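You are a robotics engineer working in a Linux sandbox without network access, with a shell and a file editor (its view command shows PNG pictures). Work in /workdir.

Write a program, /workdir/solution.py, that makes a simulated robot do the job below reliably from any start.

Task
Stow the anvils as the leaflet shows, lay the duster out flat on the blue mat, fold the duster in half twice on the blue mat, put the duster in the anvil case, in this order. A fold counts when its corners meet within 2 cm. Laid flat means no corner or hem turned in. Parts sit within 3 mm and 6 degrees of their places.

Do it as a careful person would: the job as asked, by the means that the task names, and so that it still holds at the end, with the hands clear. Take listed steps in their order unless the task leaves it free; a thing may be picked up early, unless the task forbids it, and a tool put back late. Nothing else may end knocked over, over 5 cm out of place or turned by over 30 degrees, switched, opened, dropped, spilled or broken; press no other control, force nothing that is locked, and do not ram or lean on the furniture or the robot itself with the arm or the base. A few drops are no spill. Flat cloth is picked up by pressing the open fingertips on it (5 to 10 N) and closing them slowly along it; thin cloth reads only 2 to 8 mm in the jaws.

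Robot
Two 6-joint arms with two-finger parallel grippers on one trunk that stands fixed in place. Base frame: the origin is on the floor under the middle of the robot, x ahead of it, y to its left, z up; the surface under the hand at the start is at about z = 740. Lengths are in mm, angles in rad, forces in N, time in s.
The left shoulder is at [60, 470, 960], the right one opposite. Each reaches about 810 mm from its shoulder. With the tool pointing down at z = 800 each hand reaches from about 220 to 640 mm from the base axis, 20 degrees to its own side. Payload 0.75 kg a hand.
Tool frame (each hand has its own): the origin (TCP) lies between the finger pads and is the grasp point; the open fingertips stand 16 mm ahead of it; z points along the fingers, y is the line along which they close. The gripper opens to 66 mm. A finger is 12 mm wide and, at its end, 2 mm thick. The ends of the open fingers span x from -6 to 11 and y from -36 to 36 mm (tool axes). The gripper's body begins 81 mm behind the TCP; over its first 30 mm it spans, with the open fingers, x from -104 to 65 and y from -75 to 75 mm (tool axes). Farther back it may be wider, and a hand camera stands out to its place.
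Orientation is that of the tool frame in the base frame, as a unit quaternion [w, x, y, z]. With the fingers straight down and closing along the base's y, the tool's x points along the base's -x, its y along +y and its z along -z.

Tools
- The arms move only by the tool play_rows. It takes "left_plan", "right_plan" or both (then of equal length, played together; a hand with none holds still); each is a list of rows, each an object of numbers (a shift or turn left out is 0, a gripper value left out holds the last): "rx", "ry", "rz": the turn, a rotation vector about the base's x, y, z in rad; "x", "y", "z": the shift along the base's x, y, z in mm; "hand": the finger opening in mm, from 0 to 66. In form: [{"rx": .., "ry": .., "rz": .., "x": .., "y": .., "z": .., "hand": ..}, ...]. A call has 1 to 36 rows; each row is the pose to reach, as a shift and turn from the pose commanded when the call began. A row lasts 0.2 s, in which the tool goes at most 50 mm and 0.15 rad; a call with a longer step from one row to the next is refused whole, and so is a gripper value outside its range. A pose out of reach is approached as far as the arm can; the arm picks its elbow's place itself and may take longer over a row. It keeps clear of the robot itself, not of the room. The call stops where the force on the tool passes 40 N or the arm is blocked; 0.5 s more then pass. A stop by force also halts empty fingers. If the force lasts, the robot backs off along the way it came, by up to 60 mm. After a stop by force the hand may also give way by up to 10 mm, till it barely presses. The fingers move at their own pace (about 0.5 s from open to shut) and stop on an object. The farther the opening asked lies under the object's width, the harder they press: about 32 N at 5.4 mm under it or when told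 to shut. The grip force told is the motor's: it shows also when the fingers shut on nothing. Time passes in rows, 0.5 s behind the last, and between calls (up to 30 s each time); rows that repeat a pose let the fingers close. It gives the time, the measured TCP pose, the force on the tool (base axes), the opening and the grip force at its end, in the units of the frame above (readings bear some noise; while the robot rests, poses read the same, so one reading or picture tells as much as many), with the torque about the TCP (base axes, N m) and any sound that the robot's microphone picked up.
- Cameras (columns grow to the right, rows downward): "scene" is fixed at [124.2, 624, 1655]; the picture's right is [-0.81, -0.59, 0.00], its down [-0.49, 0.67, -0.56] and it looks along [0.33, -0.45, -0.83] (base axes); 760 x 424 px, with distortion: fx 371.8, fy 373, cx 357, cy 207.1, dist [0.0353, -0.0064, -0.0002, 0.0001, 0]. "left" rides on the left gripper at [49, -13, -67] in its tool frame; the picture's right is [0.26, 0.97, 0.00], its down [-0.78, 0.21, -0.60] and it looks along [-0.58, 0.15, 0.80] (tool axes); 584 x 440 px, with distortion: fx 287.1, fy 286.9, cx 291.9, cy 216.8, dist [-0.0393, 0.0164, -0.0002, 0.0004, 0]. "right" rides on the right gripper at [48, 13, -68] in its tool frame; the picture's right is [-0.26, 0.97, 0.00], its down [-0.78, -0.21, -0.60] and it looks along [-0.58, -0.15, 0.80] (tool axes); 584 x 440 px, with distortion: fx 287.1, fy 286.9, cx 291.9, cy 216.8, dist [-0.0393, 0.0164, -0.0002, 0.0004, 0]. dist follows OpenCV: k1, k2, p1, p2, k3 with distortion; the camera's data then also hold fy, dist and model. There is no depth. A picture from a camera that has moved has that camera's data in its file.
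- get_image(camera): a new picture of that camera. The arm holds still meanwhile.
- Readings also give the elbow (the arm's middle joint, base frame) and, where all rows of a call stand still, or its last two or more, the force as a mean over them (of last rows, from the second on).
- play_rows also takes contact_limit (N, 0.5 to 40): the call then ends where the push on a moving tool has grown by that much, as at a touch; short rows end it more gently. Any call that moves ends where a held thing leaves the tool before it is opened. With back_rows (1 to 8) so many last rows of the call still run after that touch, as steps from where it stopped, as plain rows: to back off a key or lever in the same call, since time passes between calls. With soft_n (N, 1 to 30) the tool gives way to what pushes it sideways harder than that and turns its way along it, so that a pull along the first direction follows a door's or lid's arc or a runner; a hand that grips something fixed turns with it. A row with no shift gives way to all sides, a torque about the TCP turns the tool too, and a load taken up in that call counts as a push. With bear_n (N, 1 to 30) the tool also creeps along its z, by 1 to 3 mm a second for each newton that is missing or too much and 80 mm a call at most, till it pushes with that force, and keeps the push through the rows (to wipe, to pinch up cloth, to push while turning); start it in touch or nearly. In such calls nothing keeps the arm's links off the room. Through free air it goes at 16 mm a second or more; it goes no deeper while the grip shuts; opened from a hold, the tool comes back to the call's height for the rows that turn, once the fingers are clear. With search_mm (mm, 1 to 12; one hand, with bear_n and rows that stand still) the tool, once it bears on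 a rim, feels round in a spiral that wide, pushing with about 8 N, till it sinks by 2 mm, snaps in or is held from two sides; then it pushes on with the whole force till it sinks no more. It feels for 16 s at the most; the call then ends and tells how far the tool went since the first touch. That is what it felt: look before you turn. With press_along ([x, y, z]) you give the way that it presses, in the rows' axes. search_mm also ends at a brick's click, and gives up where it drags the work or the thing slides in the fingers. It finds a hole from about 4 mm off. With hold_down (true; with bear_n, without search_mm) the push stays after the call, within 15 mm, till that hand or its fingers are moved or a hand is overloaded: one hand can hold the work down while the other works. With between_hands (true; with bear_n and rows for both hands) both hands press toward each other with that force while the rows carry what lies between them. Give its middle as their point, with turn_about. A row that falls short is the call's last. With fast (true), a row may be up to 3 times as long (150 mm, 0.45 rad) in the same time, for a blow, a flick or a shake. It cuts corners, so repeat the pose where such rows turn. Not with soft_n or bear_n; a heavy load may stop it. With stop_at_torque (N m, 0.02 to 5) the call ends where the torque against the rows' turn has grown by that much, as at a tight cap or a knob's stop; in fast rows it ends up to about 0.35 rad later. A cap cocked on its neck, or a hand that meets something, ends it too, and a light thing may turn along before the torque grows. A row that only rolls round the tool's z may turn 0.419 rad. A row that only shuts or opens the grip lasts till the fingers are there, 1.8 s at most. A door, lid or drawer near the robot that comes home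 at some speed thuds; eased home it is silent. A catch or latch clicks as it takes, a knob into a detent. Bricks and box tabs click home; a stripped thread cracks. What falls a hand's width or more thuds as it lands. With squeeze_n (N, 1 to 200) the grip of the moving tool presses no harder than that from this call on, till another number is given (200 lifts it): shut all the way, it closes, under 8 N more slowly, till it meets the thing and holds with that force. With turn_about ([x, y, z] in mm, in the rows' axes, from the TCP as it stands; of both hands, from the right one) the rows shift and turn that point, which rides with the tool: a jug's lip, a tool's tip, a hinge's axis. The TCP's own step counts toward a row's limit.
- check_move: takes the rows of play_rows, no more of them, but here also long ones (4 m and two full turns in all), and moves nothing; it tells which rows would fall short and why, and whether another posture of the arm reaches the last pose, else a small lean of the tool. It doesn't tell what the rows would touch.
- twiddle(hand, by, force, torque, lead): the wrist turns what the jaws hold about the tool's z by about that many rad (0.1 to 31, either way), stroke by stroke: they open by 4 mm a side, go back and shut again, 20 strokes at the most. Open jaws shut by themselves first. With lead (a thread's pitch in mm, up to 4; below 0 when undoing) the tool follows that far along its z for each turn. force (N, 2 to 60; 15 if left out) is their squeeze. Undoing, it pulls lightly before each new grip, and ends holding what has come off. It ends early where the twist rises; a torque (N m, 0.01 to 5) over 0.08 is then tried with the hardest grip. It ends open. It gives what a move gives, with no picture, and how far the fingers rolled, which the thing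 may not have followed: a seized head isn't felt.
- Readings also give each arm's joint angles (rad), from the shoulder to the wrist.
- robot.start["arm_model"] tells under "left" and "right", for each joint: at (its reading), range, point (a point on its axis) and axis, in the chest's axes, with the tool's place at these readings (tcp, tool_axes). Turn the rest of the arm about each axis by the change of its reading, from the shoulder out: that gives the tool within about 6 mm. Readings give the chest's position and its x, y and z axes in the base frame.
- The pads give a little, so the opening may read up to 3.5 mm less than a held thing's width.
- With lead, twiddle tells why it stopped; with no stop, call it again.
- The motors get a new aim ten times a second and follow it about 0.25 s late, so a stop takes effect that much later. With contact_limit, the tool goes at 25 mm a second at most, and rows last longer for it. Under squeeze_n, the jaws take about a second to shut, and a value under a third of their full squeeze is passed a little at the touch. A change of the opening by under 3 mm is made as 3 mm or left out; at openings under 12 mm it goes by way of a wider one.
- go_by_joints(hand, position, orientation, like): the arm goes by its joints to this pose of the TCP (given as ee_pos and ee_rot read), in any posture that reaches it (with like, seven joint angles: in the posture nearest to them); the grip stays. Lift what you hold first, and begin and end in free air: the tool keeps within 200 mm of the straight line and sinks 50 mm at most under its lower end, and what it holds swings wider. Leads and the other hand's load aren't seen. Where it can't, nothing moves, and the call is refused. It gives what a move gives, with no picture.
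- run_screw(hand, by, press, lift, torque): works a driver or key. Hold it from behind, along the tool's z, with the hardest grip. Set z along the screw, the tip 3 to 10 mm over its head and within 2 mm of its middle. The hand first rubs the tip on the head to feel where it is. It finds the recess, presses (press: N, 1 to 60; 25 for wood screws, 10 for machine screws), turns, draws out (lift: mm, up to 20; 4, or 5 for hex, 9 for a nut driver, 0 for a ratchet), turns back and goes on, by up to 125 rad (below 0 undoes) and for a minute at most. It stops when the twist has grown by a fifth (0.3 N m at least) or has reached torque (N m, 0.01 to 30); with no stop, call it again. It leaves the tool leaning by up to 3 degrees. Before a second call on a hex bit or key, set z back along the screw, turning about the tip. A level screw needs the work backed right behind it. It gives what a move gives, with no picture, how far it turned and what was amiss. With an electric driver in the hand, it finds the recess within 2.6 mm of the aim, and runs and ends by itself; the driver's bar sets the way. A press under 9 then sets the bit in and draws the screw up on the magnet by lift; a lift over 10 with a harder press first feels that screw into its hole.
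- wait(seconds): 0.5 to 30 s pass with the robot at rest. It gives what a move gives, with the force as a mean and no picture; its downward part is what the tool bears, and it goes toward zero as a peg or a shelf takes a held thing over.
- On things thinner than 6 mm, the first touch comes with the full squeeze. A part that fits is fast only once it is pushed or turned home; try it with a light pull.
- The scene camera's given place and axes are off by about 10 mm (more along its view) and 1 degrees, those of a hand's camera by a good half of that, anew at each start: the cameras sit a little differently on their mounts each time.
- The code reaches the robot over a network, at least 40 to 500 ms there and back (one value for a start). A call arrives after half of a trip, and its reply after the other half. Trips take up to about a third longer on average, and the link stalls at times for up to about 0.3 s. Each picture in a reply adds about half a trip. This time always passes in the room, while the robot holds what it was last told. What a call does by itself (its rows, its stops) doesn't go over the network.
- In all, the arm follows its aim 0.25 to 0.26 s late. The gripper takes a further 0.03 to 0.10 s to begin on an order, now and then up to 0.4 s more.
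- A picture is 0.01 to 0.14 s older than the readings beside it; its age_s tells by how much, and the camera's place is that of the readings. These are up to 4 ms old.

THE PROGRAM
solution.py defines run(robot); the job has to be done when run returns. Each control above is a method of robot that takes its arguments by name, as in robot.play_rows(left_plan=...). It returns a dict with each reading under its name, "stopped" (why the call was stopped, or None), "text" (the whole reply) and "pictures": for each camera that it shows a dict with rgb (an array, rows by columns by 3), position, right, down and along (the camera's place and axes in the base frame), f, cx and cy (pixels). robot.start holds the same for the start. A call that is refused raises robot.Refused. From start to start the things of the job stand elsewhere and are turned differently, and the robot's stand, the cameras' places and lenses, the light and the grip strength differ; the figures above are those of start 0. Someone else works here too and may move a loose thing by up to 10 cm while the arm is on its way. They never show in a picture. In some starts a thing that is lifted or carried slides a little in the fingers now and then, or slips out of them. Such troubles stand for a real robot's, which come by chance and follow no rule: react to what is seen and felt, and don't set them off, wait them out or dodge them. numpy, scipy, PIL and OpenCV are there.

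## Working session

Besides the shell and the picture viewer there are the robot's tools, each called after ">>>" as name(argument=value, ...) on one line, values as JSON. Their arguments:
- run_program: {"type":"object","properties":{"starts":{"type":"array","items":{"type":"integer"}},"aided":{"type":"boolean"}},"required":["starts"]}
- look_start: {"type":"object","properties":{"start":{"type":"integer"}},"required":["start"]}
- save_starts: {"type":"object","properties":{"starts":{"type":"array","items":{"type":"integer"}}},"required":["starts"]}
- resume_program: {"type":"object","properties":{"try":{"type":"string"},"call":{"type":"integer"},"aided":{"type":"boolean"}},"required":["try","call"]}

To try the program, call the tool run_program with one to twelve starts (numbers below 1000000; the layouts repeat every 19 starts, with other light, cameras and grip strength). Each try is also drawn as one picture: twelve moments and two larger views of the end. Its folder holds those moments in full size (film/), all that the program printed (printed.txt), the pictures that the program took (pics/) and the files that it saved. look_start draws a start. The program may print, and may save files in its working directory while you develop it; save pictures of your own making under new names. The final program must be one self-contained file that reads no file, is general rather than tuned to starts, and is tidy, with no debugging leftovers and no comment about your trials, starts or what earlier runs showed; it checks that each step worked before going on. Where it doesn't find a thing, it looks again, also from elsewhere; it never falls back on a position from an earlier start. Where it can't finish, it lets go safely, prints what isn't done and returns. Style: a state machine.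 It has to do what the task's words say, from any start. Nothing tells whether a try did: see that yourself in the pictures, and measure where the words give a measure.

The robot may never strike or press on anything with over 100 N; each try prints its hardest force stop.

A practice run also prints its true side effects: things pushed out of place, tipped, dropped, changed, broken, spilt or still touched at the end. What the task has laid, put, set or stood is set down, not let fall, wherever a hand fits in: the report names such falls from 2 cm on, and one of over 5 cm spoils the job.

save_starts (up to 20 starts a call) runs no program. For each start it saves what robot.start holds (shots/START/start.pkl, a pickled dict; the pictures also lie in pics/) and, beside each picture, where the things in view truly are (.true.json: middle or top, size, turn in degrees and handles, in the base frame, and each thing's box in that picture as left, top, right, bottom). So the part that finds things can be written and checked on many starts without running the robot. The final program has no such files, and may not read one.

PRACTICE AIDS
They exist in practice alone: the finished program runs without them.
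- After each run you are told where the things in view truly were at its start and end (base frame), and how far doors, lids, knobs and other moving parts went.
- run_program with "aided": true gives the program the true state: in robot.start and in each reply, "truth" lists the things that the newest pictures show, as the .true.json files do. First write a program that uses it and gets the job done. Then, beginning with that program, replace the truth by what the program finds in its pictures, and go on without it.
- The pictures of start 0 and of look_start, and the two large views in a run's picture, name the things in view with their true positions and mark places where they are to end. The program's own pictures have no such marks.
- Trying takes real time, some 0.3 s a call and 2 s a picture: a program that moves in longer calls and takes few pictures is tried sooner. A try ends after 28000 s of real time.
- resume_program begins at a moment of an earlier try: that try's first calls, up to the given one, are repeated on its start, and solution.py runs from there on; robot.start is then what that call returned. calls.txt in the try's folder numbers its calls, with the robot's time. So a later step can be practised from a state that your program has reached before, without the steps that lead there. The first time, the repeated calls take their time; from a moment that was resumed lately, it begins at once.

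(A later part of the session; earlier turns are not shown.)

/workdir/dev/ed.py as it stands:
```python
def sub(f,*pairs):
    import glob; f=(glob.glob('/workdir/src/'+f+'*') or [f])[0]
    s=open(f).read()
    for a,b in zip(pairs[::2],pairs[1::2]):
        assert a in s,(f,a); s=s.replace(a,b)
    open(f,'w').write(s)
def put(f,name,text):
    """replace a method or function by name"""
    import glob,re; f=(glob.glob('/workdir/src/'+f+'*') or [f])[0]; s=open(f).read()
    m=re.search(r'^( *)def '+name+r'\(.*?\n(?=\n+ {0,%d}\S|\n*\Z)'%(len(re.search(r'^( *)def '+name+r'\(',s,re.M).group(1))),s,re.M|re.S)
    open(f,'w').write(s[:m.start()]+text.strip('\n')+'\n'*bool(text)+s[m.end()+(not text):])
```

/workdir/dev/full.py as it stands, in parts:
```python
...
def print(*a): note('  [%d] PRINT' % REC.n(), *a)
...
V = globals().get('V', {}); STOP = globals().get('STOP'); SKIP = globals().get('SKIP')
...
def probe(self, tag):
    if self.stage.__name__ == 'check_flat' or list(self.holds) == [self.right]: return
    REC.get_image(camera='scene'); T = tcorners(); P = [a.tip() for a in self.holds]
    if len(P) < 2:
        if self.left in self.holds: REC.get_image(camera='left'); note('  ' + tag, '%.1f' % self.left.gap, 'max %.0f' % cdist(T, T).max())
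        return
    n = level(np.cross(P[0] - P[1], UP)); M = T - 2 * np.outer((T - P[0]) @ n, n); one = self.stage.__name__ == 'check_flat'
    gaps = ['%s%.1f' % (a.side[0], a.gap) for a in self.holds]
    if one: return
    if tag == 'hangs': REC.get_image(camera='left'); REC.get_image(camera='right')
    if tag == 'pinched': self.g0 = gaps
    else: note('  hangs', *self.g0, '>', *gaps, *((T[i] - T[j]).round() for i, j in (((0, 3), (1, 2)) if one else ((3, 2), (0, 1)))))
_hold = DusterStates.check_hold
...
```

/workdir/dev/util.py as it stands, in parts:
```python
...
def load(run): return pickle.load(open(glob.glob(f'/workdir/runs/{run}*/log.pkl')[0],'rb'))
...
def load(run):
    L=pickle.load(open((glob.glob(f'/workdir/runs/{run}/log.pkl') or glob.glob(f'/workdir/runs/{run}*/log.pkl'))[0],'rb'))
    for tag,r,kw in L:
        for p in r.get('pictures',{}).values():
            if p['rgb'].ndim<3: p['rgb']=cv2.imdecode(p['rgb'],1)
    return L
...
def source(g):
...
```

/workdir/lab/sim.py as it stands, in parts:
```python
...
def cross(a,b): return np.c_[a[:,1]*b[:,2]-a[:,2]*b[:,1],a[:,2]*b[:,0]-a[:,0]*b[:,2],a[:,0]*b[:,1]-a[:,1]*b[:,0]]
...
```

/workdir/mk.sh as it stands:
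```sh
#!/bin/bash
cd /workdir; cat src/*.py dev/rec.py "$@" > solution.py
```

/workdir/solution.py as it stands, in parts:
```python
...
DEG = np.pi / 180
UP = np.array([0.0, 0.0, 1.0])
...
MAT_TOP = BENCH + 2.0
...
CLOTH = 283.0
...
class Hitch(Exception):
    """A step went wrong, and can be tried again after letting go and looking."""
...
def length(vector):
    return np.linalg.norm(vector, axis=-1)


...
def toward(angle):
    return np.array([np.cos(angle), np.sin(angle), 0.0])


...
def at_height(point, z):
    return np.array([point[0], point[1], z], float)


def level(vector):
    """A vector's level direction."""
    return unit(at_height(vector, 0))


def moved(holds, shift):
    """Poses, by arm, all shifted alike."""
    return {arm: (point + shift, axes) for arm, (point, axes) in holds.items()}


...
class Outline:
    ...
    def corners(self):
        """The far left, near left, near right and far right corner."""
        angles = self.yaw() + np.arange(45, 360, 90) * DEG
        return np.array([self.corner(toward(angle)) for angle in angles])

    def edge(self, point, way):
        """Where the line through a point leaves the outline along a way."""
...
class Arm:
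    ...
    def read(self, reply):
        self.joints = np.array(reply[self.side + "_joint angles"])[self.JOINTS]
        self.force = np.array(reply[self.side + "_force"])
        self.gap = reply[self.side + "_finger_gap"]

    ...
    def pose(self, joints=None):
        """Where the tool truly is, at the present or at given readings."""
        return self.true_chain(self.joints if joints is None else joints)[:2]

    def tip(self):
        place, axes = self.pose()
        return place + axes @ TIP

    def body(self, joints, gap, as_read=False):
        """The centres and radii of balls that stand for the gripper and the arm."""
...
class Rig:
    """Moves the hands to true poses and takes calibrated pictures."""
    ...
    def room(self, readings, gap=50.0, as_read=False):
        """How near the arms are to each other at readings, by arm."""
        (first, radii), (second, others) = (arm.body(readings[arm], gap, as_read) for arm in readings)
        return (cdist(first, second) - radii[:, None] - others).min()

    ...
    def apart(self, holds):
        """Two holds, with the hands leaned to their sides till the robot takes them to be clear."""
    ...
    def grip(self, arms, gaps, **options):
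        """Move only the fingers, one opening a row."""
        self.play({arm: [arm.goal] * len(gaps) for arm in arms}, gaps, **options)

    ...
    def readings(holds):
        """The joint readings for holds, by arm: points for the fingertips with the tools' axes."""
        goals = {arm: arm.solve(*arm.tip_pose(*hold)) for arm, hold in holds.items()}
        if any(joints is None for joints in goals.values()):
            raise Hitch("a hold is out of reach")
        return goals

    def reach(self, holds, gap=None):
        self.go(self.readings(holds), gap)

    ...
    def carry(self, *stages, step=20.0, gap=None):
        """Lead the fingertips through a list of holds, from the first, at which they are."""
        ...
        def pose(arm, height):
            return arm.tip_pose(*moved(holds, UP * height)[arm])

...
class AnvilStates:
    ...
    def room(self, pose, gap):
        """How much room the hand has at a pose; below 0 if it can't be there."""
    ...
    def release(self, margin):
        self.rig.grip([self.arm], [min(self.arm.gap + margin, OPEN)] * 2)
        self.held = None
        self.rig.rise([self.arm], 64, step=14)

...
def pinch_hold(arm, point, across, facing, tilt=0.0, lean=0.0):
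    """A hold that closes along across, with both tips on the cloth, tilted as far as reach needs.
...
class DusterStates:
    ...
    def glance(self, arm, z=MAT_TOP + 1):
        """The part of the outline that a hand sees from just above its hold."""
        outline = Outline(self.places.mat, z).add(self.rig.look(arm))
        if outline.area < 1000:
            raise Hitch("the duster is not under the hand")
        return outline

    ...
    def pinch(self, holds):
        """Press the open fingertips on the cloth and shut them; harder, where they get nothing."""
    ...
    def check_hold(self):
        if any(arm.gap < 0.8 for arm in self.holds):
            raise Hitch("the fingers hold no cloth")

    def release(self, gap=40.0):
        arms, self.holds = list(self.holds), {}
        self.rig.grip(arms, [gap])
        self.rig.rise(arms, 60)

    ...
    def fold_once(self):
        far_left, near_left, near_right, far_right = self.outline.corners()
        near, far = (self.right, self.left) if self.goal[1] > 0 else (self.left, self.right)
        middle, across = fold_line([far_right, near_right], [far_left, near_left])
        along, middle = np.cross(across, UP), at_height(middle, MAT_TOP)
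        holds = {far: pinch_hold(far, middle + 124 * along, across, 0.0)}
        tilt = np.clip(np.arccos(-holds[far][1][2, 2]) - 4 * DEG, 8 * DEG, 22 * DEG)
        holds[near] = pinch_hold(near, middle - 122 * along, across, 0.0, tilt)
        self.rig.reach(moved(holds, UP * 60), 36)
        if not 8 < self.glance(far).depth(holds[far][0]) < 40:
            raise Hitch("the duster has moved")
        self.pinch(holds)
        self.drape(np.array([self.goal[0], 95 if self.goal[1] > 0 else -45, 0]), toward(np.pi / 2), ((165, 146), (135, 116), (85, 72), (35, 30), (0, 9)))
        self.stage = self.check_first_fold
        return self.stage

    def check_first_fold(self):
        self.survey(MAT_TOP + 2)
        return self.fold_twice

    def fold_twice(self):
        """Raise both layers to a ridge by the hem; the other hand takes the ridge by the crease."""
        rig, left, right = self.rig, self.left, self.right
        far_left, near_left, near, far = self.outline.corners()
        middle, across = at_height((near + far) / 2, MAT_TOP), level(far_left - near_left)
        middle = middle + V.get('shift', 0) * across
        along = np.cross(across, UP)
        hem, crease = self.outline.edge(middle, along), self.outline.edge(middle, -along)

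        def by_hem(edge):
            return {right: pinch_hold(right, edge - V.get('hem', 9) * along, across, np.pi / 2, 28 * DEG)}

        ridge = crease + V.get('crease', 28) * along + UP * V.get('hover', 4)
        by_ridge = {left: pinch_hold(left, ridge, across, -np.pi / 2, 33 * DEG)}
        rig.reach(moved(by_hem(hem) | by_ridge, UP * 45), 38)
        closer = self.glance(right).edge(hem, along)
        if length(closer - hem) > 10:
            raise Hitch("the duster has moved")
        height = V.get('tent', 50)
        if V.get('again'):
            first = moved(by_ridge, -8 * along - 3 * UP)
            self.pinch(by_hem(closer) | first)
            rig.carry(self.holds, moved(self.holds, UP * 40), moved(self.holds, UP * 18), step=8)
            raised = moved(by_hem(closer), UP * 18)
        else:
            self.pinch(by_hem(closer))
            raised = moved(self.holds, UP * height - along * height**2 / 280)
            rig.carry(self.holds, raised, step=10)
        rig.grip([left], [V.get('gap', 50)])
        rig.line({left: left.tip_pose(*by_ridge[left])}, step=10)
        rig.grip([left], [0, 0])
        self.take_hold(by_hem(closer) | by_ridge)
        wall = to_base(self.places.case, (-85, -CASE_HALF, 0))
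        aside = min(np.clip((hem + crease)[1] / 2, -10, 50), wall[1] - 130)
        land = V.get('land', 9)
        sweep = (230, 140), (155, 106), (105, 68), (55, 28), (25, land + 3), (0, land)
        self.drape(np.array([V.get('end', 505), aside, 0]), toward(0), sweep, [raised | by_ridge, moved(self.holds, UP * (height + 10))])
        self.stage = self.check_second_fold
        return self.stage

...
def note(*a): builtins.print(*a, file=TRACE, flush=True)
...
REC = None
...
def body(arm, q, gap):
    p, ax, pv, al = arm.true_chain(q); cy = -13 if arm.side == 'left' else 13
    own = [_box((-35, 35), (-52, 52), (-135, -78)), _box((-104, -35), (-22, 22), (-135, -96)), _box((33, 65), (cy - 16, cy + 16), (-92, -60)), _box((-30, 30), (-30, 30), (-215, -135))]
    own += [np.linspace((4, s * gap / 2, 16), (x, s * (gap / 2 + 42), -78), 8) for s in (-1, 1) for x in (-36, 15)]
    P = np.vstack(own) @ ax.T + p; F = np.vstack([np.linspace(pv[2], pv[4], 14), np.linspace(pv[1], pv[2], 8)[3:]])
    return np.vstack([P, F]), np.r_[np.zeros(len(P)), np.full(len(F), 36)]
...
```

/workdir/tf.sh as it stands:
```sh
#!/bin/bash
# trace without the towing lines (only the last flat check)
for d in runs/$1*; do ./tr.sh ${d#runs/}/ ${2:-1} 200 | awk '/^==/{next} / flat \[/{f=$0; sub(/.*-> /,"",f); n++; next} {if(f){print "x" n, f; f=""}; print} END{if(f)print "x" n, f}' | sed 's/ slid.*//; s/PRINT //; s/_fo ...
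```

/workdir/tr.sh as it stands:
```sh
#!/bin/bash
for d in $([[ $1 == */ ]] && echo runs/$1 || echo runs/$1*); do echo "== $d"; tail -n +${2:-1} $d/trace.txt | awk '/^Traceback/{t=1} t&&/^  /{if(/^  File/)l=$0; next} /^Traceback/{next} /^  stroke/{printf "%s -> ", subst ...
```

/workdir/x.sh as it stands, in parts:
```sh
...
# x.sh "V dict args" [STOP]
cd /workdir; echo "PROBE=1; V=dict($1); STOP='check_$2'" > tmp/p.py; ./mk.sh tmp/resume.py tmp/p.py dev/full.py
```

View /workdir/tmp/a.png

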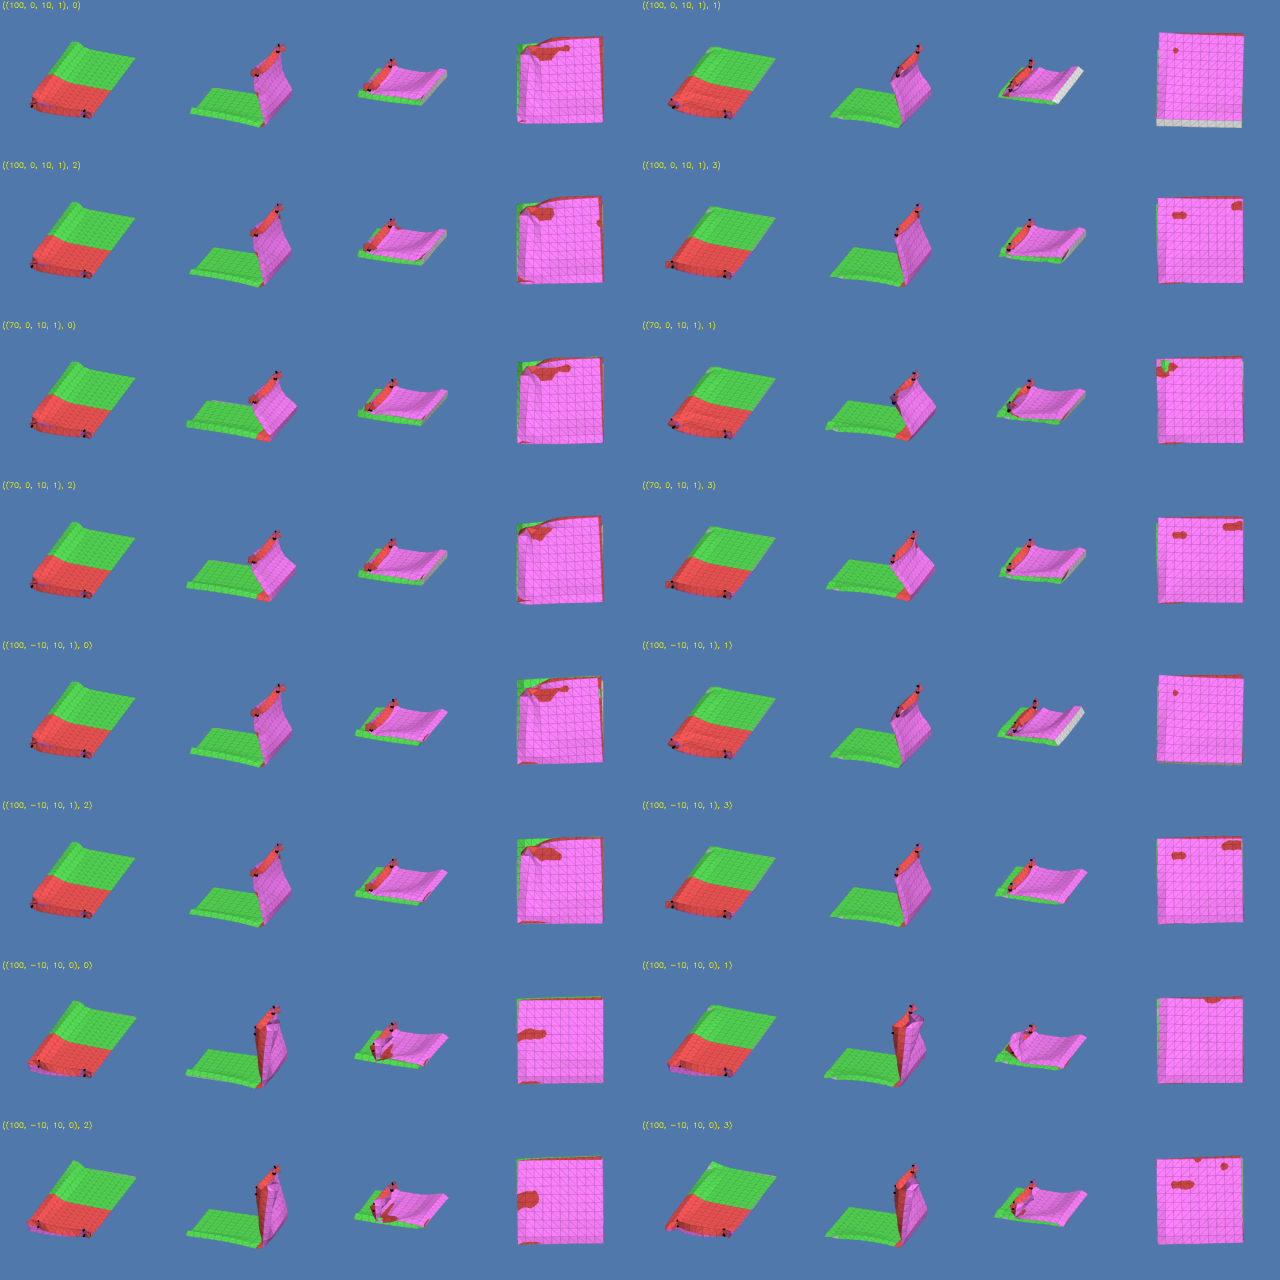

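```bash
cd /workdir && rm -rf tmp/src_049 && cp -r src tmp/src_049 && python - <<'E'
import sys; sys.path.insert(0,'dev')
from ed import *
put('60','fold_twice','''
    def fold_twice(self):
        """Take the near end by its hem and its crease, and lay it on the far end."""
        rig, left, right = self.rig, self.left, self.right
        far_left, near_left, near, far = self.outline.corners()
        ahead = level(far_left - near_left)
        leftward = np.cross(UP, ahead)
        gap, bite = V.get('gap', 36), V.get('bite', 29)
        spots = {left: near_left - V.get('crease', 26) * leftward, right: near + V.get('hem', 21) * leftward}

        def by_end(arm, edge):
            point = at_height(edge + (bite - gap / 2) * ahead, MAT_TOP)
            return pinch_hold(arm, point, ahead, -np.pi / 2 * arm.sign, 33 * DEG, V.get('tip', 3) * DEG)

        rig.reach(moved({arm: by_end(arm, spot) for arm, spot in spots.items()}, UP * 50), gap)
        edges = {arm: self.glance(arm).edge(spot, -ahead) for arm, spot in spots.items()}
        if max(length(edges[arm] - spots[arm]) for arm in spots) > 12:
            raise Hitch("the duster has moved")
        self.pinch({arm: by_end(arm, edge) for arm, edge in edges.items()})
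        span, top = CLOTH - 2 * bite + V.get('past', 0), V.get('top', 95)
        arc = (0.1, 0.35 * top), (0.28, 0.8 * top), (0.52, top), (0.74, 0.75 * top), (0.92, 30), (1, V.get('land', 12))
        stages = [rig.apart(moved(self.holds, ahead * span * share + UP * z)) for share, z in arc]
        rig.carry(self.holds, *stages[:3], step=14)
        self.check_hold()
        rig.carry(*stages[2:], step=12)
        self.check_hold()
        self.middle = self.middle + ahead * CLOTH / 4
        if V.get('wipe'):
            rig.grip(self.holds, [20])
            rig.carry(stages[-1], moved(stages[-1], ahead * V['wipe'] + UP * 22), step=6)
        self.release(V.get('free', 20))
        self.stage = self.check_second_fold
        return self.stage
''')
sub('60',"np.array([self.goal[0], 95 if self.goal[1] > 0 else -45, 0])","np.array([self.goal[0] + 8, 85 if self.goal[1] > 0 else -10, 0])")
s=open('dev/full.py').read()
s=s.replace("""    if tag == 'hangs': REC.get_image(camera='left'); REC.get_image(camera='right')
    if tag == 'pinched': self.g0 = gaps
    else: note('  hangs', *self.g0, '>', *gaps, *((T[i] - T[j]).round() for i, j in (((0, 3), (1, 2)) if one else ((3, 2), (0, 1)))))""","""    REC.get_image(camera='left'); REC.get_image(camera='right')
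    note('  ' + tag, *gaps, 'D-A', (T[0] - T[3]).round(), 'B', T[2][:2].round(), 'R', self.right.tip().round())""")
open('dev/full.py','w').write(s)
E
cat > tmp/p.py <<'E'
SKIP=1; PROBE=1; V=dict()
VS={(0,5,9,13):dict(wipe=22),(2,6,11,16):dict(free=44),(3,12,14,17):dict(bite=22,gap=30,wipe=12)}
E
./mk.sh tmp/p.py dev/full.py; python -c "import ast;ast.parse(open('solution.py').read())"
cat > /tmp/k.py <<'E'
import sys; sys.path.insert(0,'/workdir/dev')
from util import *
source(globals()); V={}
L=load('049_start0'); rig=Rig(type('X',(),{'start':L[0][1]})); l,r=rig.arms.values()
for yc in(85,-10):
  h={a:pinch_hold(a,np.array([312,y,742.]),toward(0),-np.pi/2*a.sign,33*DEG,3*DEG) for a,y in((l,yc-26),(r,yc-141+21))}
  for dx,z in((0,0),(115,95),(170,70),(225,12),(247,34),(247,90)):
    g=rig.apart(moved(h,np.array([dx,0,z]))); q=rig.readings(g); print(yc,dx,rig.room(rig.readings(moved(h,np.array([dx,0,z]))),4).round(),rig.room(q,4).round(),*[(a.pose(q[a])[1][:,2]*100).round() for a in q],*[round(a.body(q[a],20)[0][:-50,2].min()) for a in q],q[l],q[r])
E
python /tmp/k.py
```

```text
85 0 35.0 35.0 [  4. -54. -84.] [  4.  54. -84.] 774 774 [ 0.9  0.6  2.   1.3  0.3 -1.9] [ 0.9  0.6  1.9  1.2  0.3 -1.7]
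85 115 35.0 35.0 [  4. -54. -84.] [  4.  54. -84.] 869 869 [ 0.7  0.6  1.6  0.7  0.7 -1.3] [ 0.7  0.6  1.5  0.6  0.7 -1.3]
85 170 35.0 35.0 [  4. -54. -84.] [  4.  54. -84.] 844 844 [ 0.6  0.7  1.3  0.6  0.8 -1.4] [ 0.7  0.8  1.2  0.6  0.8 -1.3]
85 225 35.0 35.0 [  4. -54. -84.] [  4.  54. -84.] 786 786 [ 0.6  1.   1.   0.6  0.8 -1.4] [ 0.6  1.1  0.9  0.6  0.9 -1.3]
85 247 35.0 35.0 [  4. -54. -84.] [  4.  54. -84.] 808 808 [ 0.5  1.   0.9  0.6  1.  -1.3] [ 0.6  1.1  0.7  0.5  1.  -1.2]
85 247 35.0 35.0 [  4. -54. -84.] [  4.  54. -84.] 864 864 [ 0.5  1.   0.8  0.5  1.1 -1.2] [ 0.6  1.   0.7  0.5  1.1 -1.2]
-10 0 35.0 35.0 [  4. -54. -84.] [  4.  54. -84.] 774 774 [ 1.   0.7  1.6  0.8  0.4 -1.2] [ 0.8  0.5  2.2  1.5  0.4 -2.3]
-10 115 35.0 35.0 [  4. -54. -84.] [  4.  54. -84.] 869 869 [ 0.8  0.8  1.2  0.5  0.8 -1. ] [ 0.6  0.4  1.8  0.8  0.7 -1.6]
-10 170 35.0 35.0 [  4. -54. -84.] [  4.  54. -84.] 844 844 [ 0.8  1.   0.9  0.5  0.9 -1.1] [ 0.5  0.6  1.6  0.7  0.8 -1.6]
-10 225 48.0 48.0 [ 19. -62. -76.] [  4.  54. -84.] 772 786 [ 0.7  1.1  0.8  0.6  0.7 -1.2] [ 0.5  0.9  1.3  0.7  0.8 -1.6]
-10 247 53.0 53.0 [ 24. -64. -73.] [  4.  54. -84.] 789 808 [ 0.7  1.1  0.8  0.6  0.7 -1.2] [ 0.4  0.9  1.1  0.7  0.9 -1.5]
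-10 247 51.0 51.0 [ 20. -63. -75.] [  4.  54. -84.] 848 864 [ 0.7  1.1  0.7  0.5  0.8 -1.1] [ 0.4  0.8  1.1  0.6  1.  -1.4]
```

>>> run_program(starts=[0,2,3,5,6,9,11,12,13,14,16,17], aided=true)

```text
start 0: the program ran to its end; ended at 295 s after 158 calls; force stops 0; side effects: none; picture: runs/050_start0/film.png
truly, at the start (base frame, mm): flat anvil middle [343.0, 333.0, 760.0], turned -102.0 degrees; vee anvil middle [315.0, 492.0, 763.0], turned 25.0 degrees; ball anvil middle [454.0, 553.0, 765.0], turned -93.0 degrees; spot anvil middle [284.0, 243.0, 767.0], turned -85.0 degrees; duster middle [484.0, -240.0, 741.0], its own corners [[300.0, -336.0, 741.0], [569.0, -420.0, 742.0], [658.0, -151.0, 743.0], [390.0, -67.0, 743.0]], 100% lying open; blue mat top [485.0, 25.0, 742.0], turned -90.0 degrees; anvil case top [488.0, 345.0, 748.0], turned -90.0 degrees; anvil case middle [525.0, 345.0, 760.0], turned -90.0 degrees
truly, at the end (base frame, mm): flat anvil middle [343.0, 333.0, 760.0], turned -102.0 degrees; vee anvil middle [315.0, 492.0, 763.0], turned 25.0 degrees; ball anvil middle [454.0, 553.0, 765.0], turned -93.0 degrees; spot anvil middle [284.0, 243.0, 767.0], turned -85.0 degrees; duster middle [482.0, 332.0, 753.0], its own corners [[547.0, 262.0, 762.0], [545.0, 263.0, 751.0], [560.0, 272.0, 752.0], [530.0, 269.0, 760.0]], 27% lying open; anvil case top [488.0, 345.0, 748.0], turned -90.0 degrees; anvil case middle [525.0, 345.0, 760.0], turned -90.0 degrees

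start 2: the program ran to its end; ended at 355 s after 161 calls; force stops 0; side effects: none; picture: runs/050_start2/film.png
truly, at the start (base frame, mm): flat anvil middle [375.0, 476.0, 760.0], turned 47.0 degrees; vee anvil middle [310.0, 388.0, 763.0], turned 111.0 degrees; ball anvil middle [336.0, 327.0, 765.0], turned -102.0 degrees; spot anvil middle [309.0, 252.0, 767.0], turned 49.0 degrees; duster middle [557.0, -354.0, 739.0], its own corners [[395.0, -478.0, 727.0], [673.0, -474.0, 687.0], [713.0, -237.0, 741.0], [434.0, -202.0, 743.0]], 98% lying open; blue mat top [485.0, -25.0, 742.0], turned -90.0 degrees; anvil case top [488.0, 295.0, 748.0], turned -90.0 degrees; anvil case middle [525.0, 295.0, 760.0], turned -90.0 degrees
truly, at the end (base frame, mm): flat anvil middle [375.0, 476.0, 760.0], turned 47.0 degrees; vee anvil middle [310.0, 388.0, 763.0], turned 111.0 degrees; ball anvil middle [336.0, 327.0, 765.0], turned -102.0 degrees; spot anvil middle [309.0, 252.0, 767.0], turned 49.0 degrees; duster middle [472.0, 257.0, 763.0], its own corners [[552.0, 200.0, 751.0], [476.0, 265.0, 750.0], [520.0, 299.0, 749.0], [515.0, 199.0, 777.0]], 28% lying open; blue mat top [485.0, -25.0, 742.0], turned -90.0 degrees; anvil case middle [525.0, 295.0, 760.0], turned -90.0 degrees

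start 3: the program ran to its end; ended at 235 s after 125 calls; force stops 0; side effects: none; picture: runs/050_start3/film.png
truly, at the start (base frame, mm): flat anvil middle [303.0, 350.0, 760.0], turned -96.0 degrees; vee anvil middle [337.0, 555.0, 763.0], turned -157.0 degrees; ball anvil middle [510.0, 568.0, 765.0], turned 74.0 degrees; spot anvil middle [321.0, 433.0, 767.0], turned -15.0 degrees; duster middle [546.0, -207.0, 741.0], its own corners [[472.0, -396.0, 723.0], [729.0, -286.0, 742.0], [618.0, -25.0, 743.0], [361.0, -139.0, 741.0]], 100% lying open; blue mat top [485.0, 75.0, 742.0], turned -90.0 degrees; anvil case top [488.0, 395.0, 748.0], turned -90.0 degrees; anvil case middle [525.0, 395.0, 760.0], turned -90.0 degrees
truly, at the end (base frame, mm): flat anvil middle [303.0, 350.0, 760.0], turned -96.0 degrees; vee anvil middle [337.0, 555.0, 763.0], turned -157.0 degrees; ball anvil middle [510.0, 568.0, 765.0], turned 74.0 degrees; spot anvil middle [321.0, 433.0, 767.0], turned -15.0 degrees; duster middle [490.0, 384.0, 755.0], its own corners [[520.0, 312.0, 763.0], [546.0, 310.0, 752.0], [551.0, 304.0, 750.0], [417.0, 418.0, 755.0]], 26% lying open; blue mat top [485.0, 75.0, 742.0], turned -90.0 degrees; anvil case top [488.0, 395.0, 748.0], turned -90.0 degrees; anvil case middle [525.0, 395.0, 760.0], turned -90.0 degrees

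start 5: the program ran to its end; ended at 355 s after 181 calls; force stops 0; side effects: none; picture: runs/050_start5/film.png
truly, at the start (base frame, mm): flat anvil middle [332.0, 171.0, 760.0], turned -62.0 degrees; vee anvil middle [402.0, 380.0, 763.0], turned 86.0 degrees; ball anvil middle [464.0, 398.0, 765.0], turned 91.0 degrees; spot anvil middle [292.0, 108.0, 767.0], turned -96.0 degrees; duster middle [427.0, -396.0, 741.0], its own corners [[284.0, -545.0, 741.0], [565.0, -539.0, 742.0], [565.0, -256.0, 743.0], [284.0, -261.0, 743.0]], 100% lying open; blue mat top [485.0, -125.0, 742.0], turned -90.0 degrees; anvil case top [488.0, 195.0, 748.0], turned -90.0 degrees; anvil case middle [525.0, 195.0, 760.0], turned -90.0 degrees; leaflet middle [801.0, 82.0, 873.0], turned -88.0 degrees
truly, at the end (base frame, mm): flat anvil middle [332.0, 171.0, 760.0], turned -62.0 degrees; vee anvil middle [402.0, 380.0, 763.0], turned 86.0 degrees; ball anvil middle [464.0, 398.0, 765.0], turned 91.0 degrees; spot anvil middle [292.0, 108.0, 767.0], turned -96.0 degrees; duster middle [449.0, -97.0, 746.0], its own corners [[308.0, -246.0, 743.0], [584.0, -187.0, 744.0], [598.0, 5.0, 743.0], [319.0, 37.0, 743.0]], 88% lying open; blue mat top [485.0, -125.0, 742.0], turned -90.0 degrees; anvil case top [488.0, 195.0, 748.0], turned -90.0 degrees; anvil case middle [525.0, 195.0, 760.0], turned -90.0 degrees

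start 6: the program ran to its end; ended at 252 s after 132 calls; force stops 1, the hardest at 41 N; side effects: none; picture: runs/050_start6/film.png
truly, at the start (base frame, mm): flat anvil middle [343.0, 164.0, 760.0], turned -93.0 degrees; vee anvil middle [349.0, 400.0, 763.0], turned 170.0 degrees; ball anvil middle [328.0, 241.0, 765.0], turned -102.0 degrees; spot anvil middle [299.0, 110.0, 767.0], turned -85.0 degrees; duster middle [524.0, -404.0, 741.0], its own corners [[336.0, -491.0, 741.0], [600.0, -587.0, 734.0], [702.0, -324.0, 741.0], [439.0, -227.0, 743.0]], 100% lying open; blue mat top [485.0, -125.0, 742.0], turned -90.0 degrees; anvil case top [488.0, 195.0, 748.0], turned -90.0 degrees; anvil case middle [525.0, 195.0, 760.0], turned -90.0 degrees
truly, at the end (base frame, mm): flat anvil middle [343.0, 164.0, 760.0], turned -93.0 degrees; vee anvil middle [349.0, 400.0, 763.0], turned 170.0 degrees; ball anvil middle [328.0, 241.0, 765.0], turned -102.0 degrees; spot anvil middle [299.0, 110.0, 767.0], turned -85.0 degrees; duster middle [540.0, 79.0, 774.0], its own corners [[605.0, 42.0, 790.0], [497.0, 27.0, 745.0], [513.0, 32.0, 743.0], [560.0, 26.0, 783.0]], 21% lying open; blue mat top [485.0, -125.0, 742.0], turned -90.0 degrees; anvil case top [495.0, 179.0, 748.0], turned -90.0 degrees; anvil case middle [532.0, 179.0, 760.0], turned -90.0 degrees

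start 9: the program ran to its end; ended at 359 s after 186 calls; force stops 0; side effects: none; picture: runs/050_start9/film.png
truly, at the start (base frame, mm): flat anvil middle [342.0, 278.0, 760.0], turned -99.0 degrees; vee anvil middle [309.0, 382.0, 763.0], turned 5.0 degrees; ball anvil middle [470.0, 454.0, 765.0], turned 21.0 degrees; spot anvil middle [347.0, 214.0, 767.0], turned -99.0 degrees; duster middle [445.0, -344.0, 740.0], its own corners [[287.0, -476.0, 734.0], [566.0, -481.0, 705.0], [597.0, -221.0, 744.0], [317.0, -195.0, 743.0]], 100% lying open; blue mat top [485.0, -25.0, 742.0], turned -90.0 degrees; anvil case top [488.0, 295.0, 748.0], turned -90.0 degrees; anvil case middle [525.0, 295.0, 760.0], turned -90.0 degrees
truly, at the end (base frame, mm): flat anvil middle [342.0, 278.0, 760.0], turned -99.0 degrees; vee anvil middle [309.0, 382.0, 763.0], turned 5.0 degrees; ball anvil middle [470.0, 454.0, 765.0], turned 21.0 degrees; spot anvil middle [347.0, 214.0, 767.0], turned -99.0 degrees; duster middle [476.0, 269.0, 753.0], its own corners [[541.0, 206.0, 769.0], [541.0, 200.0, 759.0], [552.0, 207.0, 752.0], [527.0, 210.0, 759.0]], 26% lying open; blue mat top [485.0, -25.0, 742.0], turned -90.0 degrees; anvil case top [488.0, 295.0, 748.0], turned -90.0 degrees; anvil case middle [525.0, 295.0, 760.0], turned -90.0 degrees

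start 11: the program ran to its end; ended at 280 s after 150 calls; force stops 0; side effects: none; picture: runs/050_start11/film.png
truly, at the start (base frame, mm): flat anvil middle [415.0, 562.0, 760.0], turned 56.0 degrees; vee anvil middle [343.0, 468.0, 763.0], turned -107.0 degrees; ball anvil middle [346.0, 268.0, 765.0], turned 86.0 degrees; spot anvil middle [280.0, 283.0, 767.0], turned 21.0 degrees; duster middle [440.0, -310.0, 738.0], its own corners [[270.0, -426.0, 729.0], [547.0, -422.0, 675.0], [602.0, -202.0, 741.0], [325.0, -152.0, 743.0]], 96% lying open; blue mat top [485.0, 25.0, 742.0], turned -90.0 degrees; anvil case top [488.0, 345.0, 748.0], turned -90.0 degrees; anvil case middle [525.0, 345.0, 760.0], turned -90.0 degrees; brass test panel middle [697.0, 680.0, 810.0], turned -90.0 degrees; red terminal nut middle [620.0, 695.0, 751.0], turned 90.0 degrees; end cap middle [560.0, 730.0, 749.0], turned 90.0 degrees
truly, at the end (base frame, mm): flat anvil middle [415.0, 562.0, 760.0], turned 56.0 degrees; vee anvil middle [343.0, 468.0, 763.0], turned -107.0 degrees; ball anvil middle [346.0, 268.0, 765.0], turned 86.0 degrees; spot anvil middle [280.0, 283.0, 767.0], turned 21.0 degrees; duster middle [483.0, 328.0, 754.0], its own corners [[552.0, 258.0, 763.0], [547.0, 258.0, 751.0], [557.0, 263.0, 750.0], [533.0, 266.0, 761.0]], 27% lying open; anvil case top [488.0, 345.0, 748.0], turned -90.0 degrees; anvil case middle [525.0, 345.0, 760.0], turned -90.0 degrees

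start 12: the program ran to its end; ended at 254 s after 121 calls; force stops 0; side effects: none; picture: runs/050_start12/film.png
truly, at the start (base frame, mm): flat anvil middle [311.0, 203.0, 760.0], turned -113.0 degrees; vee anvil middle [361.0, 377.0, 763.0], turned -47.0 degrees; ball anvil middle [484.0, 415.0, 765.0], turned 87.0 degrees; spot anvil middle [315.0, 99.0, 767.0], turned -71.0 degrees; duster middle [481.0, -409.0, 741.0], its own corners [[334.0, -554.0, 741.0], [616.0, -556.0, 742.0], [623.0, -273.0, 743.0], [341.0, -270.0, 743.0]], 100% lying open; blue mat top [485.0, -125.0, 742.0], turned -90.0 degrees; anvil case top [488.0, 195.0, 748.0], turned -90.0 degrees; anvil case middle [525.0, 195.0, 760.0], turned -90.0 degrees
truly, at the end (base frame, mm): flat anvil middle [311.0, 203.0, 760.0], turned -113.0 degrees; vee anvil middle [361.0, 377.0, 763.0], turned -47.0 degrees; ball anvil middle [484.0, 415.0, 765.0], turned 87.0 degrees; spot anvil middle [315.0, 99.0, 767.0], turned -71.0 degrees; duster middle [479.0, 181.0, 755.0], its own corners [[492.0, 110.0, 776.0], [512.0, 100.0, 773.0], [530.0, 100.0, 758.0], [423.0, 249.0, 761.0]], 24% lying open; blue mat top [485.0, -125.0, 742.0], turned -90.0 degrees; anvil case top [488.0, 195.0, 748.0], turned -90.0 degrees; anvil case middle [525.0, 195.0, 760.0], turned -90.0 degrees

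start 13: the program ran to its end; ended at 307 s after 140 calls; force stops 0; side effects: none; picture: runs/050_start13/film.png
truly, at the start (base frame, mm): flat anvil middle [312.0, 223.0, 760.0], turned -93.0 degrees; vee anvil middle [310.0, 330.0, 763.0], turned 54.0 degrees; ball anvil middle [324.0, 406.0, 765.0], turned -50.0 degrees; spot anvil middle [292.0, 152.0, 767.0], turned -79.0 degrees; duster middle [540.0, -427.0, 734.0], its own corners [[354.0, -520.0, 733.0], [618.0, -519.0, 637.0], [718.0, -351.0, 741.0], [452.0, -257.0, 745.0]], 88% lying open; blue mat top [485.0, -75.0, 742.0], turned -90.0 degrees; anvil case top [488.0, 245.0, 748.0], turned -90.0 degrees; anvil case middle [525.0, 245.0, 760.0], turned -90.0 degrees
truly, at the end (base frame, mm): flat anvil middle [312.0, 223.0, 760.0], turned -93.0 degrees; vee anvil middle [310.0, 330.0, 763.0], turned 54.0 degrees; ball anvil middle [324.0, 406.0, 765.0], turned -50.0 degrees; spot anvil middle [292.0, 152.0, 767.0], turned -79.0 degrees; duster middle [473.0, 233.0, 755.0], its own corners [[514.0, 156.0, 777.0], [515.0, 150.0, 765.0], [533.0, 150.0, 761.0], [411.0, 283.0, 765.0]], 26% lying open; blue mat top [485.0, -75.0, 742.0], turned -90.0 degrees; anvil case top [488.0, 245.0, 748.0], turned -90.0 degrees; anvil case middle [525.0, 245.0, 760.0], turned -90.0 degrees

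start 14: the program ran to its end; ended at 237 s after 128 calls; force stops 0; side effects: none; picture: runs/050_start14/film.png
truly, at the start (base frame, mm): flat anvil middle [290.0, 165.0, 760.0], turned -98.0 degrees; vee anvil middle [392.0, 418.0, 763.0], turned 86.0 degrees; ball anvil middle [300.0, 245.0, 765.0], turned -101.0 degrees; spot anvil middle [346.0, 164.0, 767.0], turned -105.0 degrees; duster middle [553.0, -424.0, 740.0], its own corners [[365.0, -511.0, 741.0], [629.0, -587.0, 703.0], [732.0, -344.0, 741.0], [468.0, -247.0, 743.0]], 100% lying open; blue mat top [485.0, -125.0, 742.0], turned -90.0 degrees; anvil case top [488.0, 195.0, 748.0], turned -90.0 degrees; anvil case middle [525.0, 195.0, 760.0], turned -90.0 degrees
truly, at the end (base frame, mm): flat anvil middle [290.0, 165.0, 760.0], turned -98.0 degrees; vee anvil middle [392.0, 418.0, 763.0], turned 86.0 degrees; ball anvil middle [300.0, 245.0, 765.0], turned -101.0 degrees; spot anvil middle [346.0, 164.0, 767.0], turned -105.0 degrees; duster middle [492.0, 156.0, 758.0], its own corners [[555.0, 108.0, 795.0], [552.0, 102.0, 779.0], [560.0, 100.0, 775.0], [422.0, 195.0, 767.0]], 24% lying open; blue mat top [485.0, -125.0, 742.0], turned -90.0 degrees; anvil case top [488.0, 195.0, 748.0], turned -90.0 degrees; anvil case middle [525.0, 195.0, 760.0], turned -90.0 degrees

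start 16: the program ran to its end; ended at 275 s after 150 calls; force stops 1, the hardest at 40 N; side effects: none; picture: runs/050_start16/film.png
truly, at the start (base frame, mm): flat anvil middle [348.0, 309.0, 760.0], turned -92.0 degrees; vee anvil middle [470.0, 465.0, 763.0], turned -107.0 degrees; ball anvil middle [310.0, 400.0, 765.0], turned -49.0 degrees; spot anvil middle [354.0, 219.0, 767.0], turned -111.0 degrees; duster middle [484.0, -308.0, 741.0], its own corners [[316.0, -428.0, 741.0], [594.0, -475.0, 741.0], [645.0, -196.0, 743.0], [368.0, -149.0, 743.0]], 100% lying open; blue mat top [485.0, -25.0, 742.0], turned -90.0 degrees; anvil case top [488.0, 295.0, 748.0], turned -90.0 degrees; anvil case middle [525.0, 295.0, 760.0], turned -90.0 degrees
truly, at the end (base frame, mm): vee anvil middle [470.0, 465.0, 763.0], turned -107.0 degrees; duster middle [479.0, 276.0, 753.0], its own corners [[570.0, 226.0, 749.0], [531.0, 200.0, 763.0], [545.0, 204.0, 751.0], [536.0, 227.0, 762.0]], 28% lying open; blue mat top [485.0, -25.0, 742.0], turned -90.0 degrees; anvil case top [488.0, 295.0, 748.0], turned -90.0 degrees; anvil case middle [525.0, 295.0, 760.0], turned -90.0 degrees

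start 17: the program ran to its end; ended at 331 s after 160 calls; force stops 0; side effects: none; picture: runs/050_start17/film.png
truly, at the start (base frame, mm): flat anvil middle [307.0, 267.0, 760.0], turned -108.0 degrees; vee anvil middle [317.0, 395.0, 763.0], turned 34.0 degrees; ball anvil middle [460.0, 499.0, 765.0], turned -53.0 degrees; spot anvil middle [298.0, 194.0, 767.0], turned 86.0 degrees; duster middle [494.0, -379.0, 733.0], its own corners [[318.0, -471.0, 713.0], [590.0, -468.0, 644.0], [664.0, -286.0, 741.0], [390.0, -219.0, 744.0]], 86% lying open; blue mat top [485.0, -25.0, 742.0], turned -90.0 degrees; anvil case top [488.0, 295.0, 748.0], turned -90.0 degrees; anvil case middle [525.0, 295.0, 760.0], turned -90.0 degrees
truly, at the end (base frame, mm): flat anvil middle [307.0, 267.0, 760.0], turned -108.0 degrees; vee anvil middle [317.0, 395.0, 763.0], turned 34.0 degrees; ball anvil middle [460.0, 499.0, 765.0], turned -53.0 degrees; spot anvil middle [298.0, 194.0, 767.0], turned 86.0 degrees; duster middle [478.0, 275.0, 755.0], its own corners [[553.0, 200.0, 770.0], [535.0, 200.0, 762.0], [544.0, 203.0, 749.0], [414.0, 326.0, 772.0]], 26% lying open; blue mat top [485.0, -25.0, 742.0], turned -90.0 degrees; anvil case top [488.0, 295.0, 748.0], turned -90.0 degrees; anvil case middle [525.0, 295.0, 760.0], turned -90.0 degrees
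```

```bash
cd /workdir; ./tf.sh 050 | grep -v "CLOSE {'left case': [0-9]}" | cut -c1-120; python top.py 240 0.9 6 050:second,stowed
```

```text
layout 0 wipe=22
x9 94 flat [398 395] 76.5 [441 78] 0 t0 
110 first 37.9 D-A [-3 -8] C-B [-1 -0] 
 pinched l2.0 r2.3 D-A [-2 -11 -6] B [585 -38] R [321 -24 747]
 hangs l2.0 r2.3 D-A [-2 -11 -6] B [585 -38] R [436 -25 841]
 pinched l2.0 r2.3 D-A [-1 -11 -6] B [585 -38] R [543 -24 759]
137 second 19.1 [513 20] 0  [9 -6] [12 -13] [29 -1] t23 MAX 29 
 pinched 6.6 max 31
 hangs 3.5 max 30
153 stowed 19.9 [485 328] 1  [17 -7] [15 -6] [30 3] t31 MAX 31 
layout 11 free=44
x9 86 flat [400 395] 76.3 [438 79] -1 t0 
103 first 37.9 D-A [-8 -7] C-B [-6 -7] 
 pinched l2.2 r2.2 D-A [-3 -12 -6] B [587 -33] R [320 -21 746]
 hangs l1.9 r2.2 D-A [-2 -13 -7] B [587 -33] R [432 -23 839]
 pinched l1.9 r2.2 D-A [-3 -12 -6] B [587 -33] R [542 -26 759]
129 second 19.4 [512 24] -2  [17 -3] [22 -5] [39 11] t22 MAX 42 
 pinched 3.0 max 34
 hangs 3.0 max 28
145 stowed 19.8 [482 330] 2  [19 -8] [14 -8] [24 -3] t31 MAX 27 
layout 12 bite=22 gap=30 wipe=12
x4 45 flat [400 395] 76.7 [422 -116] -3 t0 
x5 55 flat [400 394] 76.2 [438 -97] 0 t2 
71 first 37.8 D-A [-4 -7] C-B [-3 -9] 
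 pinched l2.1 r8.9 D-A [5 3 10] B [595 -104] R [328 -116 747]
 hangs l1.9 r1.9 D-A [85 -91 99] B [595 -104] R [446 -109 840]
 pinched l1.9 r1.9 D-A [122 -105 -7] B [595 -104] R [561 -101 758]
97 second 17.6 [518 -59] 10  [111 -100] [140 -109] [156 -87] t35 MAX 179 
 pinched 6.5 max 177
 hangs 3.5 max 184
116 stowed 18.4 [492 176] -16  [69 -139] [89 -149] [107 -149] t46 MAX 183 
layout 13 wipe=22
x7 72 flat [397 394] 75.9 [440 -70] -0 t3 
90 first 38.0 D-A [-6 -9] C-B [-3 -4] 
 pinched l2.1 r2.3 D-A [2 -9 2] B [582 -128] R [318 -117 747]
 hangs l1.9 r2.3 D-A [61 -89 93] B [582 -128] R [431 -117 840]
 pinched l1.9 r2.3 D-A [114 -98 1] B [582 -128] R [540 -118 758]
116 second 18.6 [503 -75] 5  [137 -97] [144 -102] [160 -88] t31 MAX 183 
 pinched 4.4 max 179
 hangs 3.8 max 183
135 stowed 19.5 [482 227] -14  [103 -127] [104 -133] [122 -133] t39 MAX 181 
layout 14 bite=22 gap=30 wipe=12
x6 61 flat [398 396] 76.4 [445 -87] -1 t0 
80 first 38.0 D-A [-7 -8] C-B [-5 -6] 
 pinched l2.1 r1.8 D-A [6 -4 14] B [583 -117] R [318 -116 747]
 hangs l1.8 r1.8 D-A [73 -91 106] B [583 -117] R [437 -115 840]
 pinched l1.8 r1.8 D-A [120 -100 2] B [583 -117] R [552 -116 757]
106 second 18.6 [504 -65] 9  [150 -100] [150 -91] [159 -85] t36 MAX 181 
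 pinched 3.8 max 177
 hangs 3.5 max 179
 [124] play_rows ["left hand out of reach,approached as far as the arm can: row 5 (row 5: the arm can't take that pose f
 [124] Hitch in stow_duster: a move fell short
 [125] play_rows ["left hand out of reach,approached as far as the arm can: row 1 (row 1: the arm can't take that pose f
 [125] Hitch in let_go: a move fell short
 [126] play_rows ["left hand out of reach,approached as far as the arm can: row 1 (row 1: the arm can't take that pose f
 [126] Hitch in let_go: a move fell short
 [126] Stopped: a move fell short.
layout 16 free=44
x7 73 flat [401 393] 76.1 [447 -66] -0 t5 
91 first 38.1 D-A [-4 -8] C-B [-4 -2] 
 pinched l8.6 r2.9 D-A [-2 -9 -2] B [589 -132] R [320 -117 748]
 hangs l7.0 r2.6 D-A [-2 -9 -2] B [589 -132] R [435 -116 841]
 pinched l7.0 r2.6 D-A [-2 -9 -1] B [589 -132] R [542 -114 758]
117 second 18.9 [519 -75] 1  [32 -3] [6 -22] [26 -8] t31 MAX 33 
 [127] Hitch in stow_duster: stopped in row 6 (left hand): the force on the tool passed its limit at 40 N (the readings 
127 let_go check_second
128 second 18.6 [520 -76] 2  [32 -4] [7 -23] [26 -9] t29 MAX 33 
 pinched 3.5 max 36
 hangs 3.2 max 48
145 stowed 21.3 [492 274] -0  [34 -1] [-5 -27] [9 -23] t41 MAX 49 
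layout 17 bite=22 gap=30 wipe=12
x1 9 flat [383 336] 61.6 [496 -343] -11 t1 
14 lift_corners check_flat
x9 93 flat [401 394] 75.9 [442 -65] -2 t5 
110 first 38.1 D-A [-4 -9] C-B [-4 -5] 
 pinched l2.3 r2.0 D-A [5 1 10] B [586 -121] R [320 -116 747]
 hangs l2.0 r2.0 D-A [71 -88 100] B [586 -121] R [440 -114 841]
 pinched l2.0 r2.0 D-A [123 -94 3] B [586 -121] R [554 -114 757]
138 second 19.0 [513 -68] 8  [158 -101] [141 -104] [153 -94] t32 MAX 189 
 pinched 3.5 max 184
 hangs 3.1 max 185
155 stowed 19.4 [490 270] -3  [140 -125] [122 -125] [131 -122] t41 MAX 188 
layout 2 free=44
x6 67 flat [397 396] 76.1 [437 -63] 0 t0 
85 first 38.0 D-A [-3 -10] C-B [-2 -2] 
 pinched l2.3 r2.9 D-A [-3 -15 -3] B [577 -127] R [312 -115 746]
 hangs l2.0 r2.6 D-A [-3 -15 -3] B [577 -127] R [427 -117 840]
 pinched l2.0 r2.6 D-A [-3 -15 -3] B [577 -127] R [536 -117 759]
110 second 18.7 [506 -73] -2  [12 -11] [10 -12] [26 1] t26 MAX 26 
 pinched 5.5 max 23
 [122] Hitch in stow_duster: a pose is out of the left arm's reach
122 let_go check_second
125 second 18.0 [505 -73] -1  [12 -14] [10 -13] [25 1] t27 MAX 25 
 pinched 3.8 max 26
 [134] play_rows ["left hand out of reach,approached as far as the arm can: row 23 (row 23: the arm can't take that pose
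 [134] Hitch in stow_duster: a move fell short
134 let_go check_second
137 second 16.7 [504 -11] 8  [23 7] [5 22] [11 29] t50 MAX 31 
 pinched 7.2 max 30
 hangs 3.2 max 112
156 stowed 20.6 [479 250] -3  [37 1] [-39 66] [4 100] t60 MAX 104 
layout 3 bite=22 gap=30 wipe=12
x5 57 flat [400 397] 76.8 [424 68] -1 t0 
74 first 38.1 D-A [-4 -8] C-B [-3 -2] 
 pinched l4.9 r1.8 D-A [7 1 1] B [582 -38] R [313 -22 749]
 hangs l1.8 r1.8 D-A [73 -84 92] B [580 -36] R [432 -24 841]
 pinched l1.8 r1.8 D-A [118 -86 -5] B [580 -36] R [549 -23 759]
102 second 17.8 [505 24] 5  [112 -90] [142 -91] [151 -85] t28 MAX 174 
 pinched 3.5 max 172
 hangs 3.5 max 173
120 stowed 18.0 [488 377] -3  [103 -106] [129 -108] [134 -114] t41 MAX 176 
layout 5 wipe=22
x4 36 flat [400 395] 76.5 [424 -110] -6 t0 
x5 48 flat [399 392] 76.0 [435 -93] 0 t4 
 EMPTY 59 left
 [60] Hitch in fold_once: stopped in row 3 (left hand): the held thing left the tool; the commanded pose is now the meas
60 let_go check_flat
x6 61 flat [360 346] 61.7 [462 -98] 0 t39 
r [-85 -107] 66@-138 c4 -> 67 smooth_duster check_flat
x7 76 flat [363 346] 62.1 [457 -99] -1 t40 
r [-87 -109] 63@-138 c4 -> 80 smooth_duster check_flat
x8 89 flat [377 346] 64.4 [455 -103] -4 t27 
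r [-96 -120] 48@-139 c4 -> 93 smooth_duster check_flat
x9 102 flat [378 345] 64.6 [454 -104] -1 t27 
r [-97 -120] 47@-138 c4 -> 106 smooth_duster check_flat
x10 115 flat [380 346] 64.6 [455 -104] -1 t27 
r [-98 -120] 46@-139 c4 -> 119 smooth_duster check_flat
x11 128 flat [378 345] 64.6 [454 -104] -3 t27 
r [-97 -120] 47@-139 c4 -> 132 smooth_duster check_flat
x12 141 flat [380 346] 64.8 [454 -104] -4 t27 
r [-97 -121] 46@-139 c4 -> 145 smooth_duster check_flat
x13 154 flat [381 346] 64.8 [454 -104] -1 t27 
r [-99 -121] 45@-139 c4 -> 158 smooth_duster check_flat
x14 167 flat [380 345] 64.8 [454 -104] -4 t27 
r [-98 -122] 45@-139 c4 -> 171 smooth_duster check_flat
 [180] Stopped: the step check_flat doesn't succeed.
layout 6 free=44
x6 62 flat [401 387] 74.7 [429 -90] -0 t9 
r [112 -120] 38@-46 c5 -> 67 smooth_duster check_flat
x7 71 flat [397 396] 76.1 [443 -101] 2 t0 
87 first 37.4 D-A [-4 -3] C-B [-4 -12] 
 pinched l2.0 r2.4 D-A [-1 -8 -6] B [586 -116] R [322 -112 746]
 hangs l2.0 r2.0 D-A [-1 -8 -6] B [586 -116] R [436 -108 840]
 pinched l2.0 r2.0 D-A [-2 -8 -5] B [586 -116] R [544 -105 758]
112 second 19.6 [517 -67] 2  [35 10] [9 -17] [29 9] t31 MAX 38 
 pinched 7.1 max 36
 hangs 6.5 max 133
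 [128] Hitch in stow_duster: a pose is out of the left arm's reach
 [129] play_rows ["left hand out of reach,approached as far as the arm can: row 5 (row 5: the arm can't take that pose f
 [129] Hitch in let_go: a move fell short
 [130] Hitch in let_go: stopped in row 8 (left hand): the force on the tool passed its limit at 41 N (the readings are f
 [130] Stopped: stopped in row 8 (left hand): the force on the tool passed its limit at 41 N (the readings are from afte
layout 9 wipe=22
x5 44 flat [399 367] 72.0 [458 -200] -14 t20 
l [-121 122] 58@126 c42 -> 48 smooth_duster check_flat
x7 64 flat [398 382] 74.2 [452 -164] -9 t17 
l [-122 122] 43@128 c22 -> 69 smooth_duster check_flat
x11 109 flat [401 388] 75.0 [442 -85] -2 t10 
l [-121 123] 38@135 c10 -> 114 smooth_duster check_flat
x12 119 flat [399 395] 76.5 [441 -82] -1 t0 
137 first 38.0 D-A [-2 -9] C-B [-3 -4] 
 pinched l7.7 r2.4 D-A [-0 -3 0] B [589 -126] R [323 -117 747]
 hangs l6.8 r2.4 D-A [-0 -4 0] B [589 -126] R [435 -116 839]
 pinched l2.4 r2.4 D-A [-0 -4 0] B [589 -126] R [544 -114 759]
164 second 18.6 [518 -70] -3  [18 -9] [12 -19] [28 -5] t25 MAX 29 
 pinched 3.1 max 29
 hangs 3.1 max 29
181 stowed 19.1 [482 263] -0  [14 -4] [14 -10] [25 -3] t32 MAX 26 
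```

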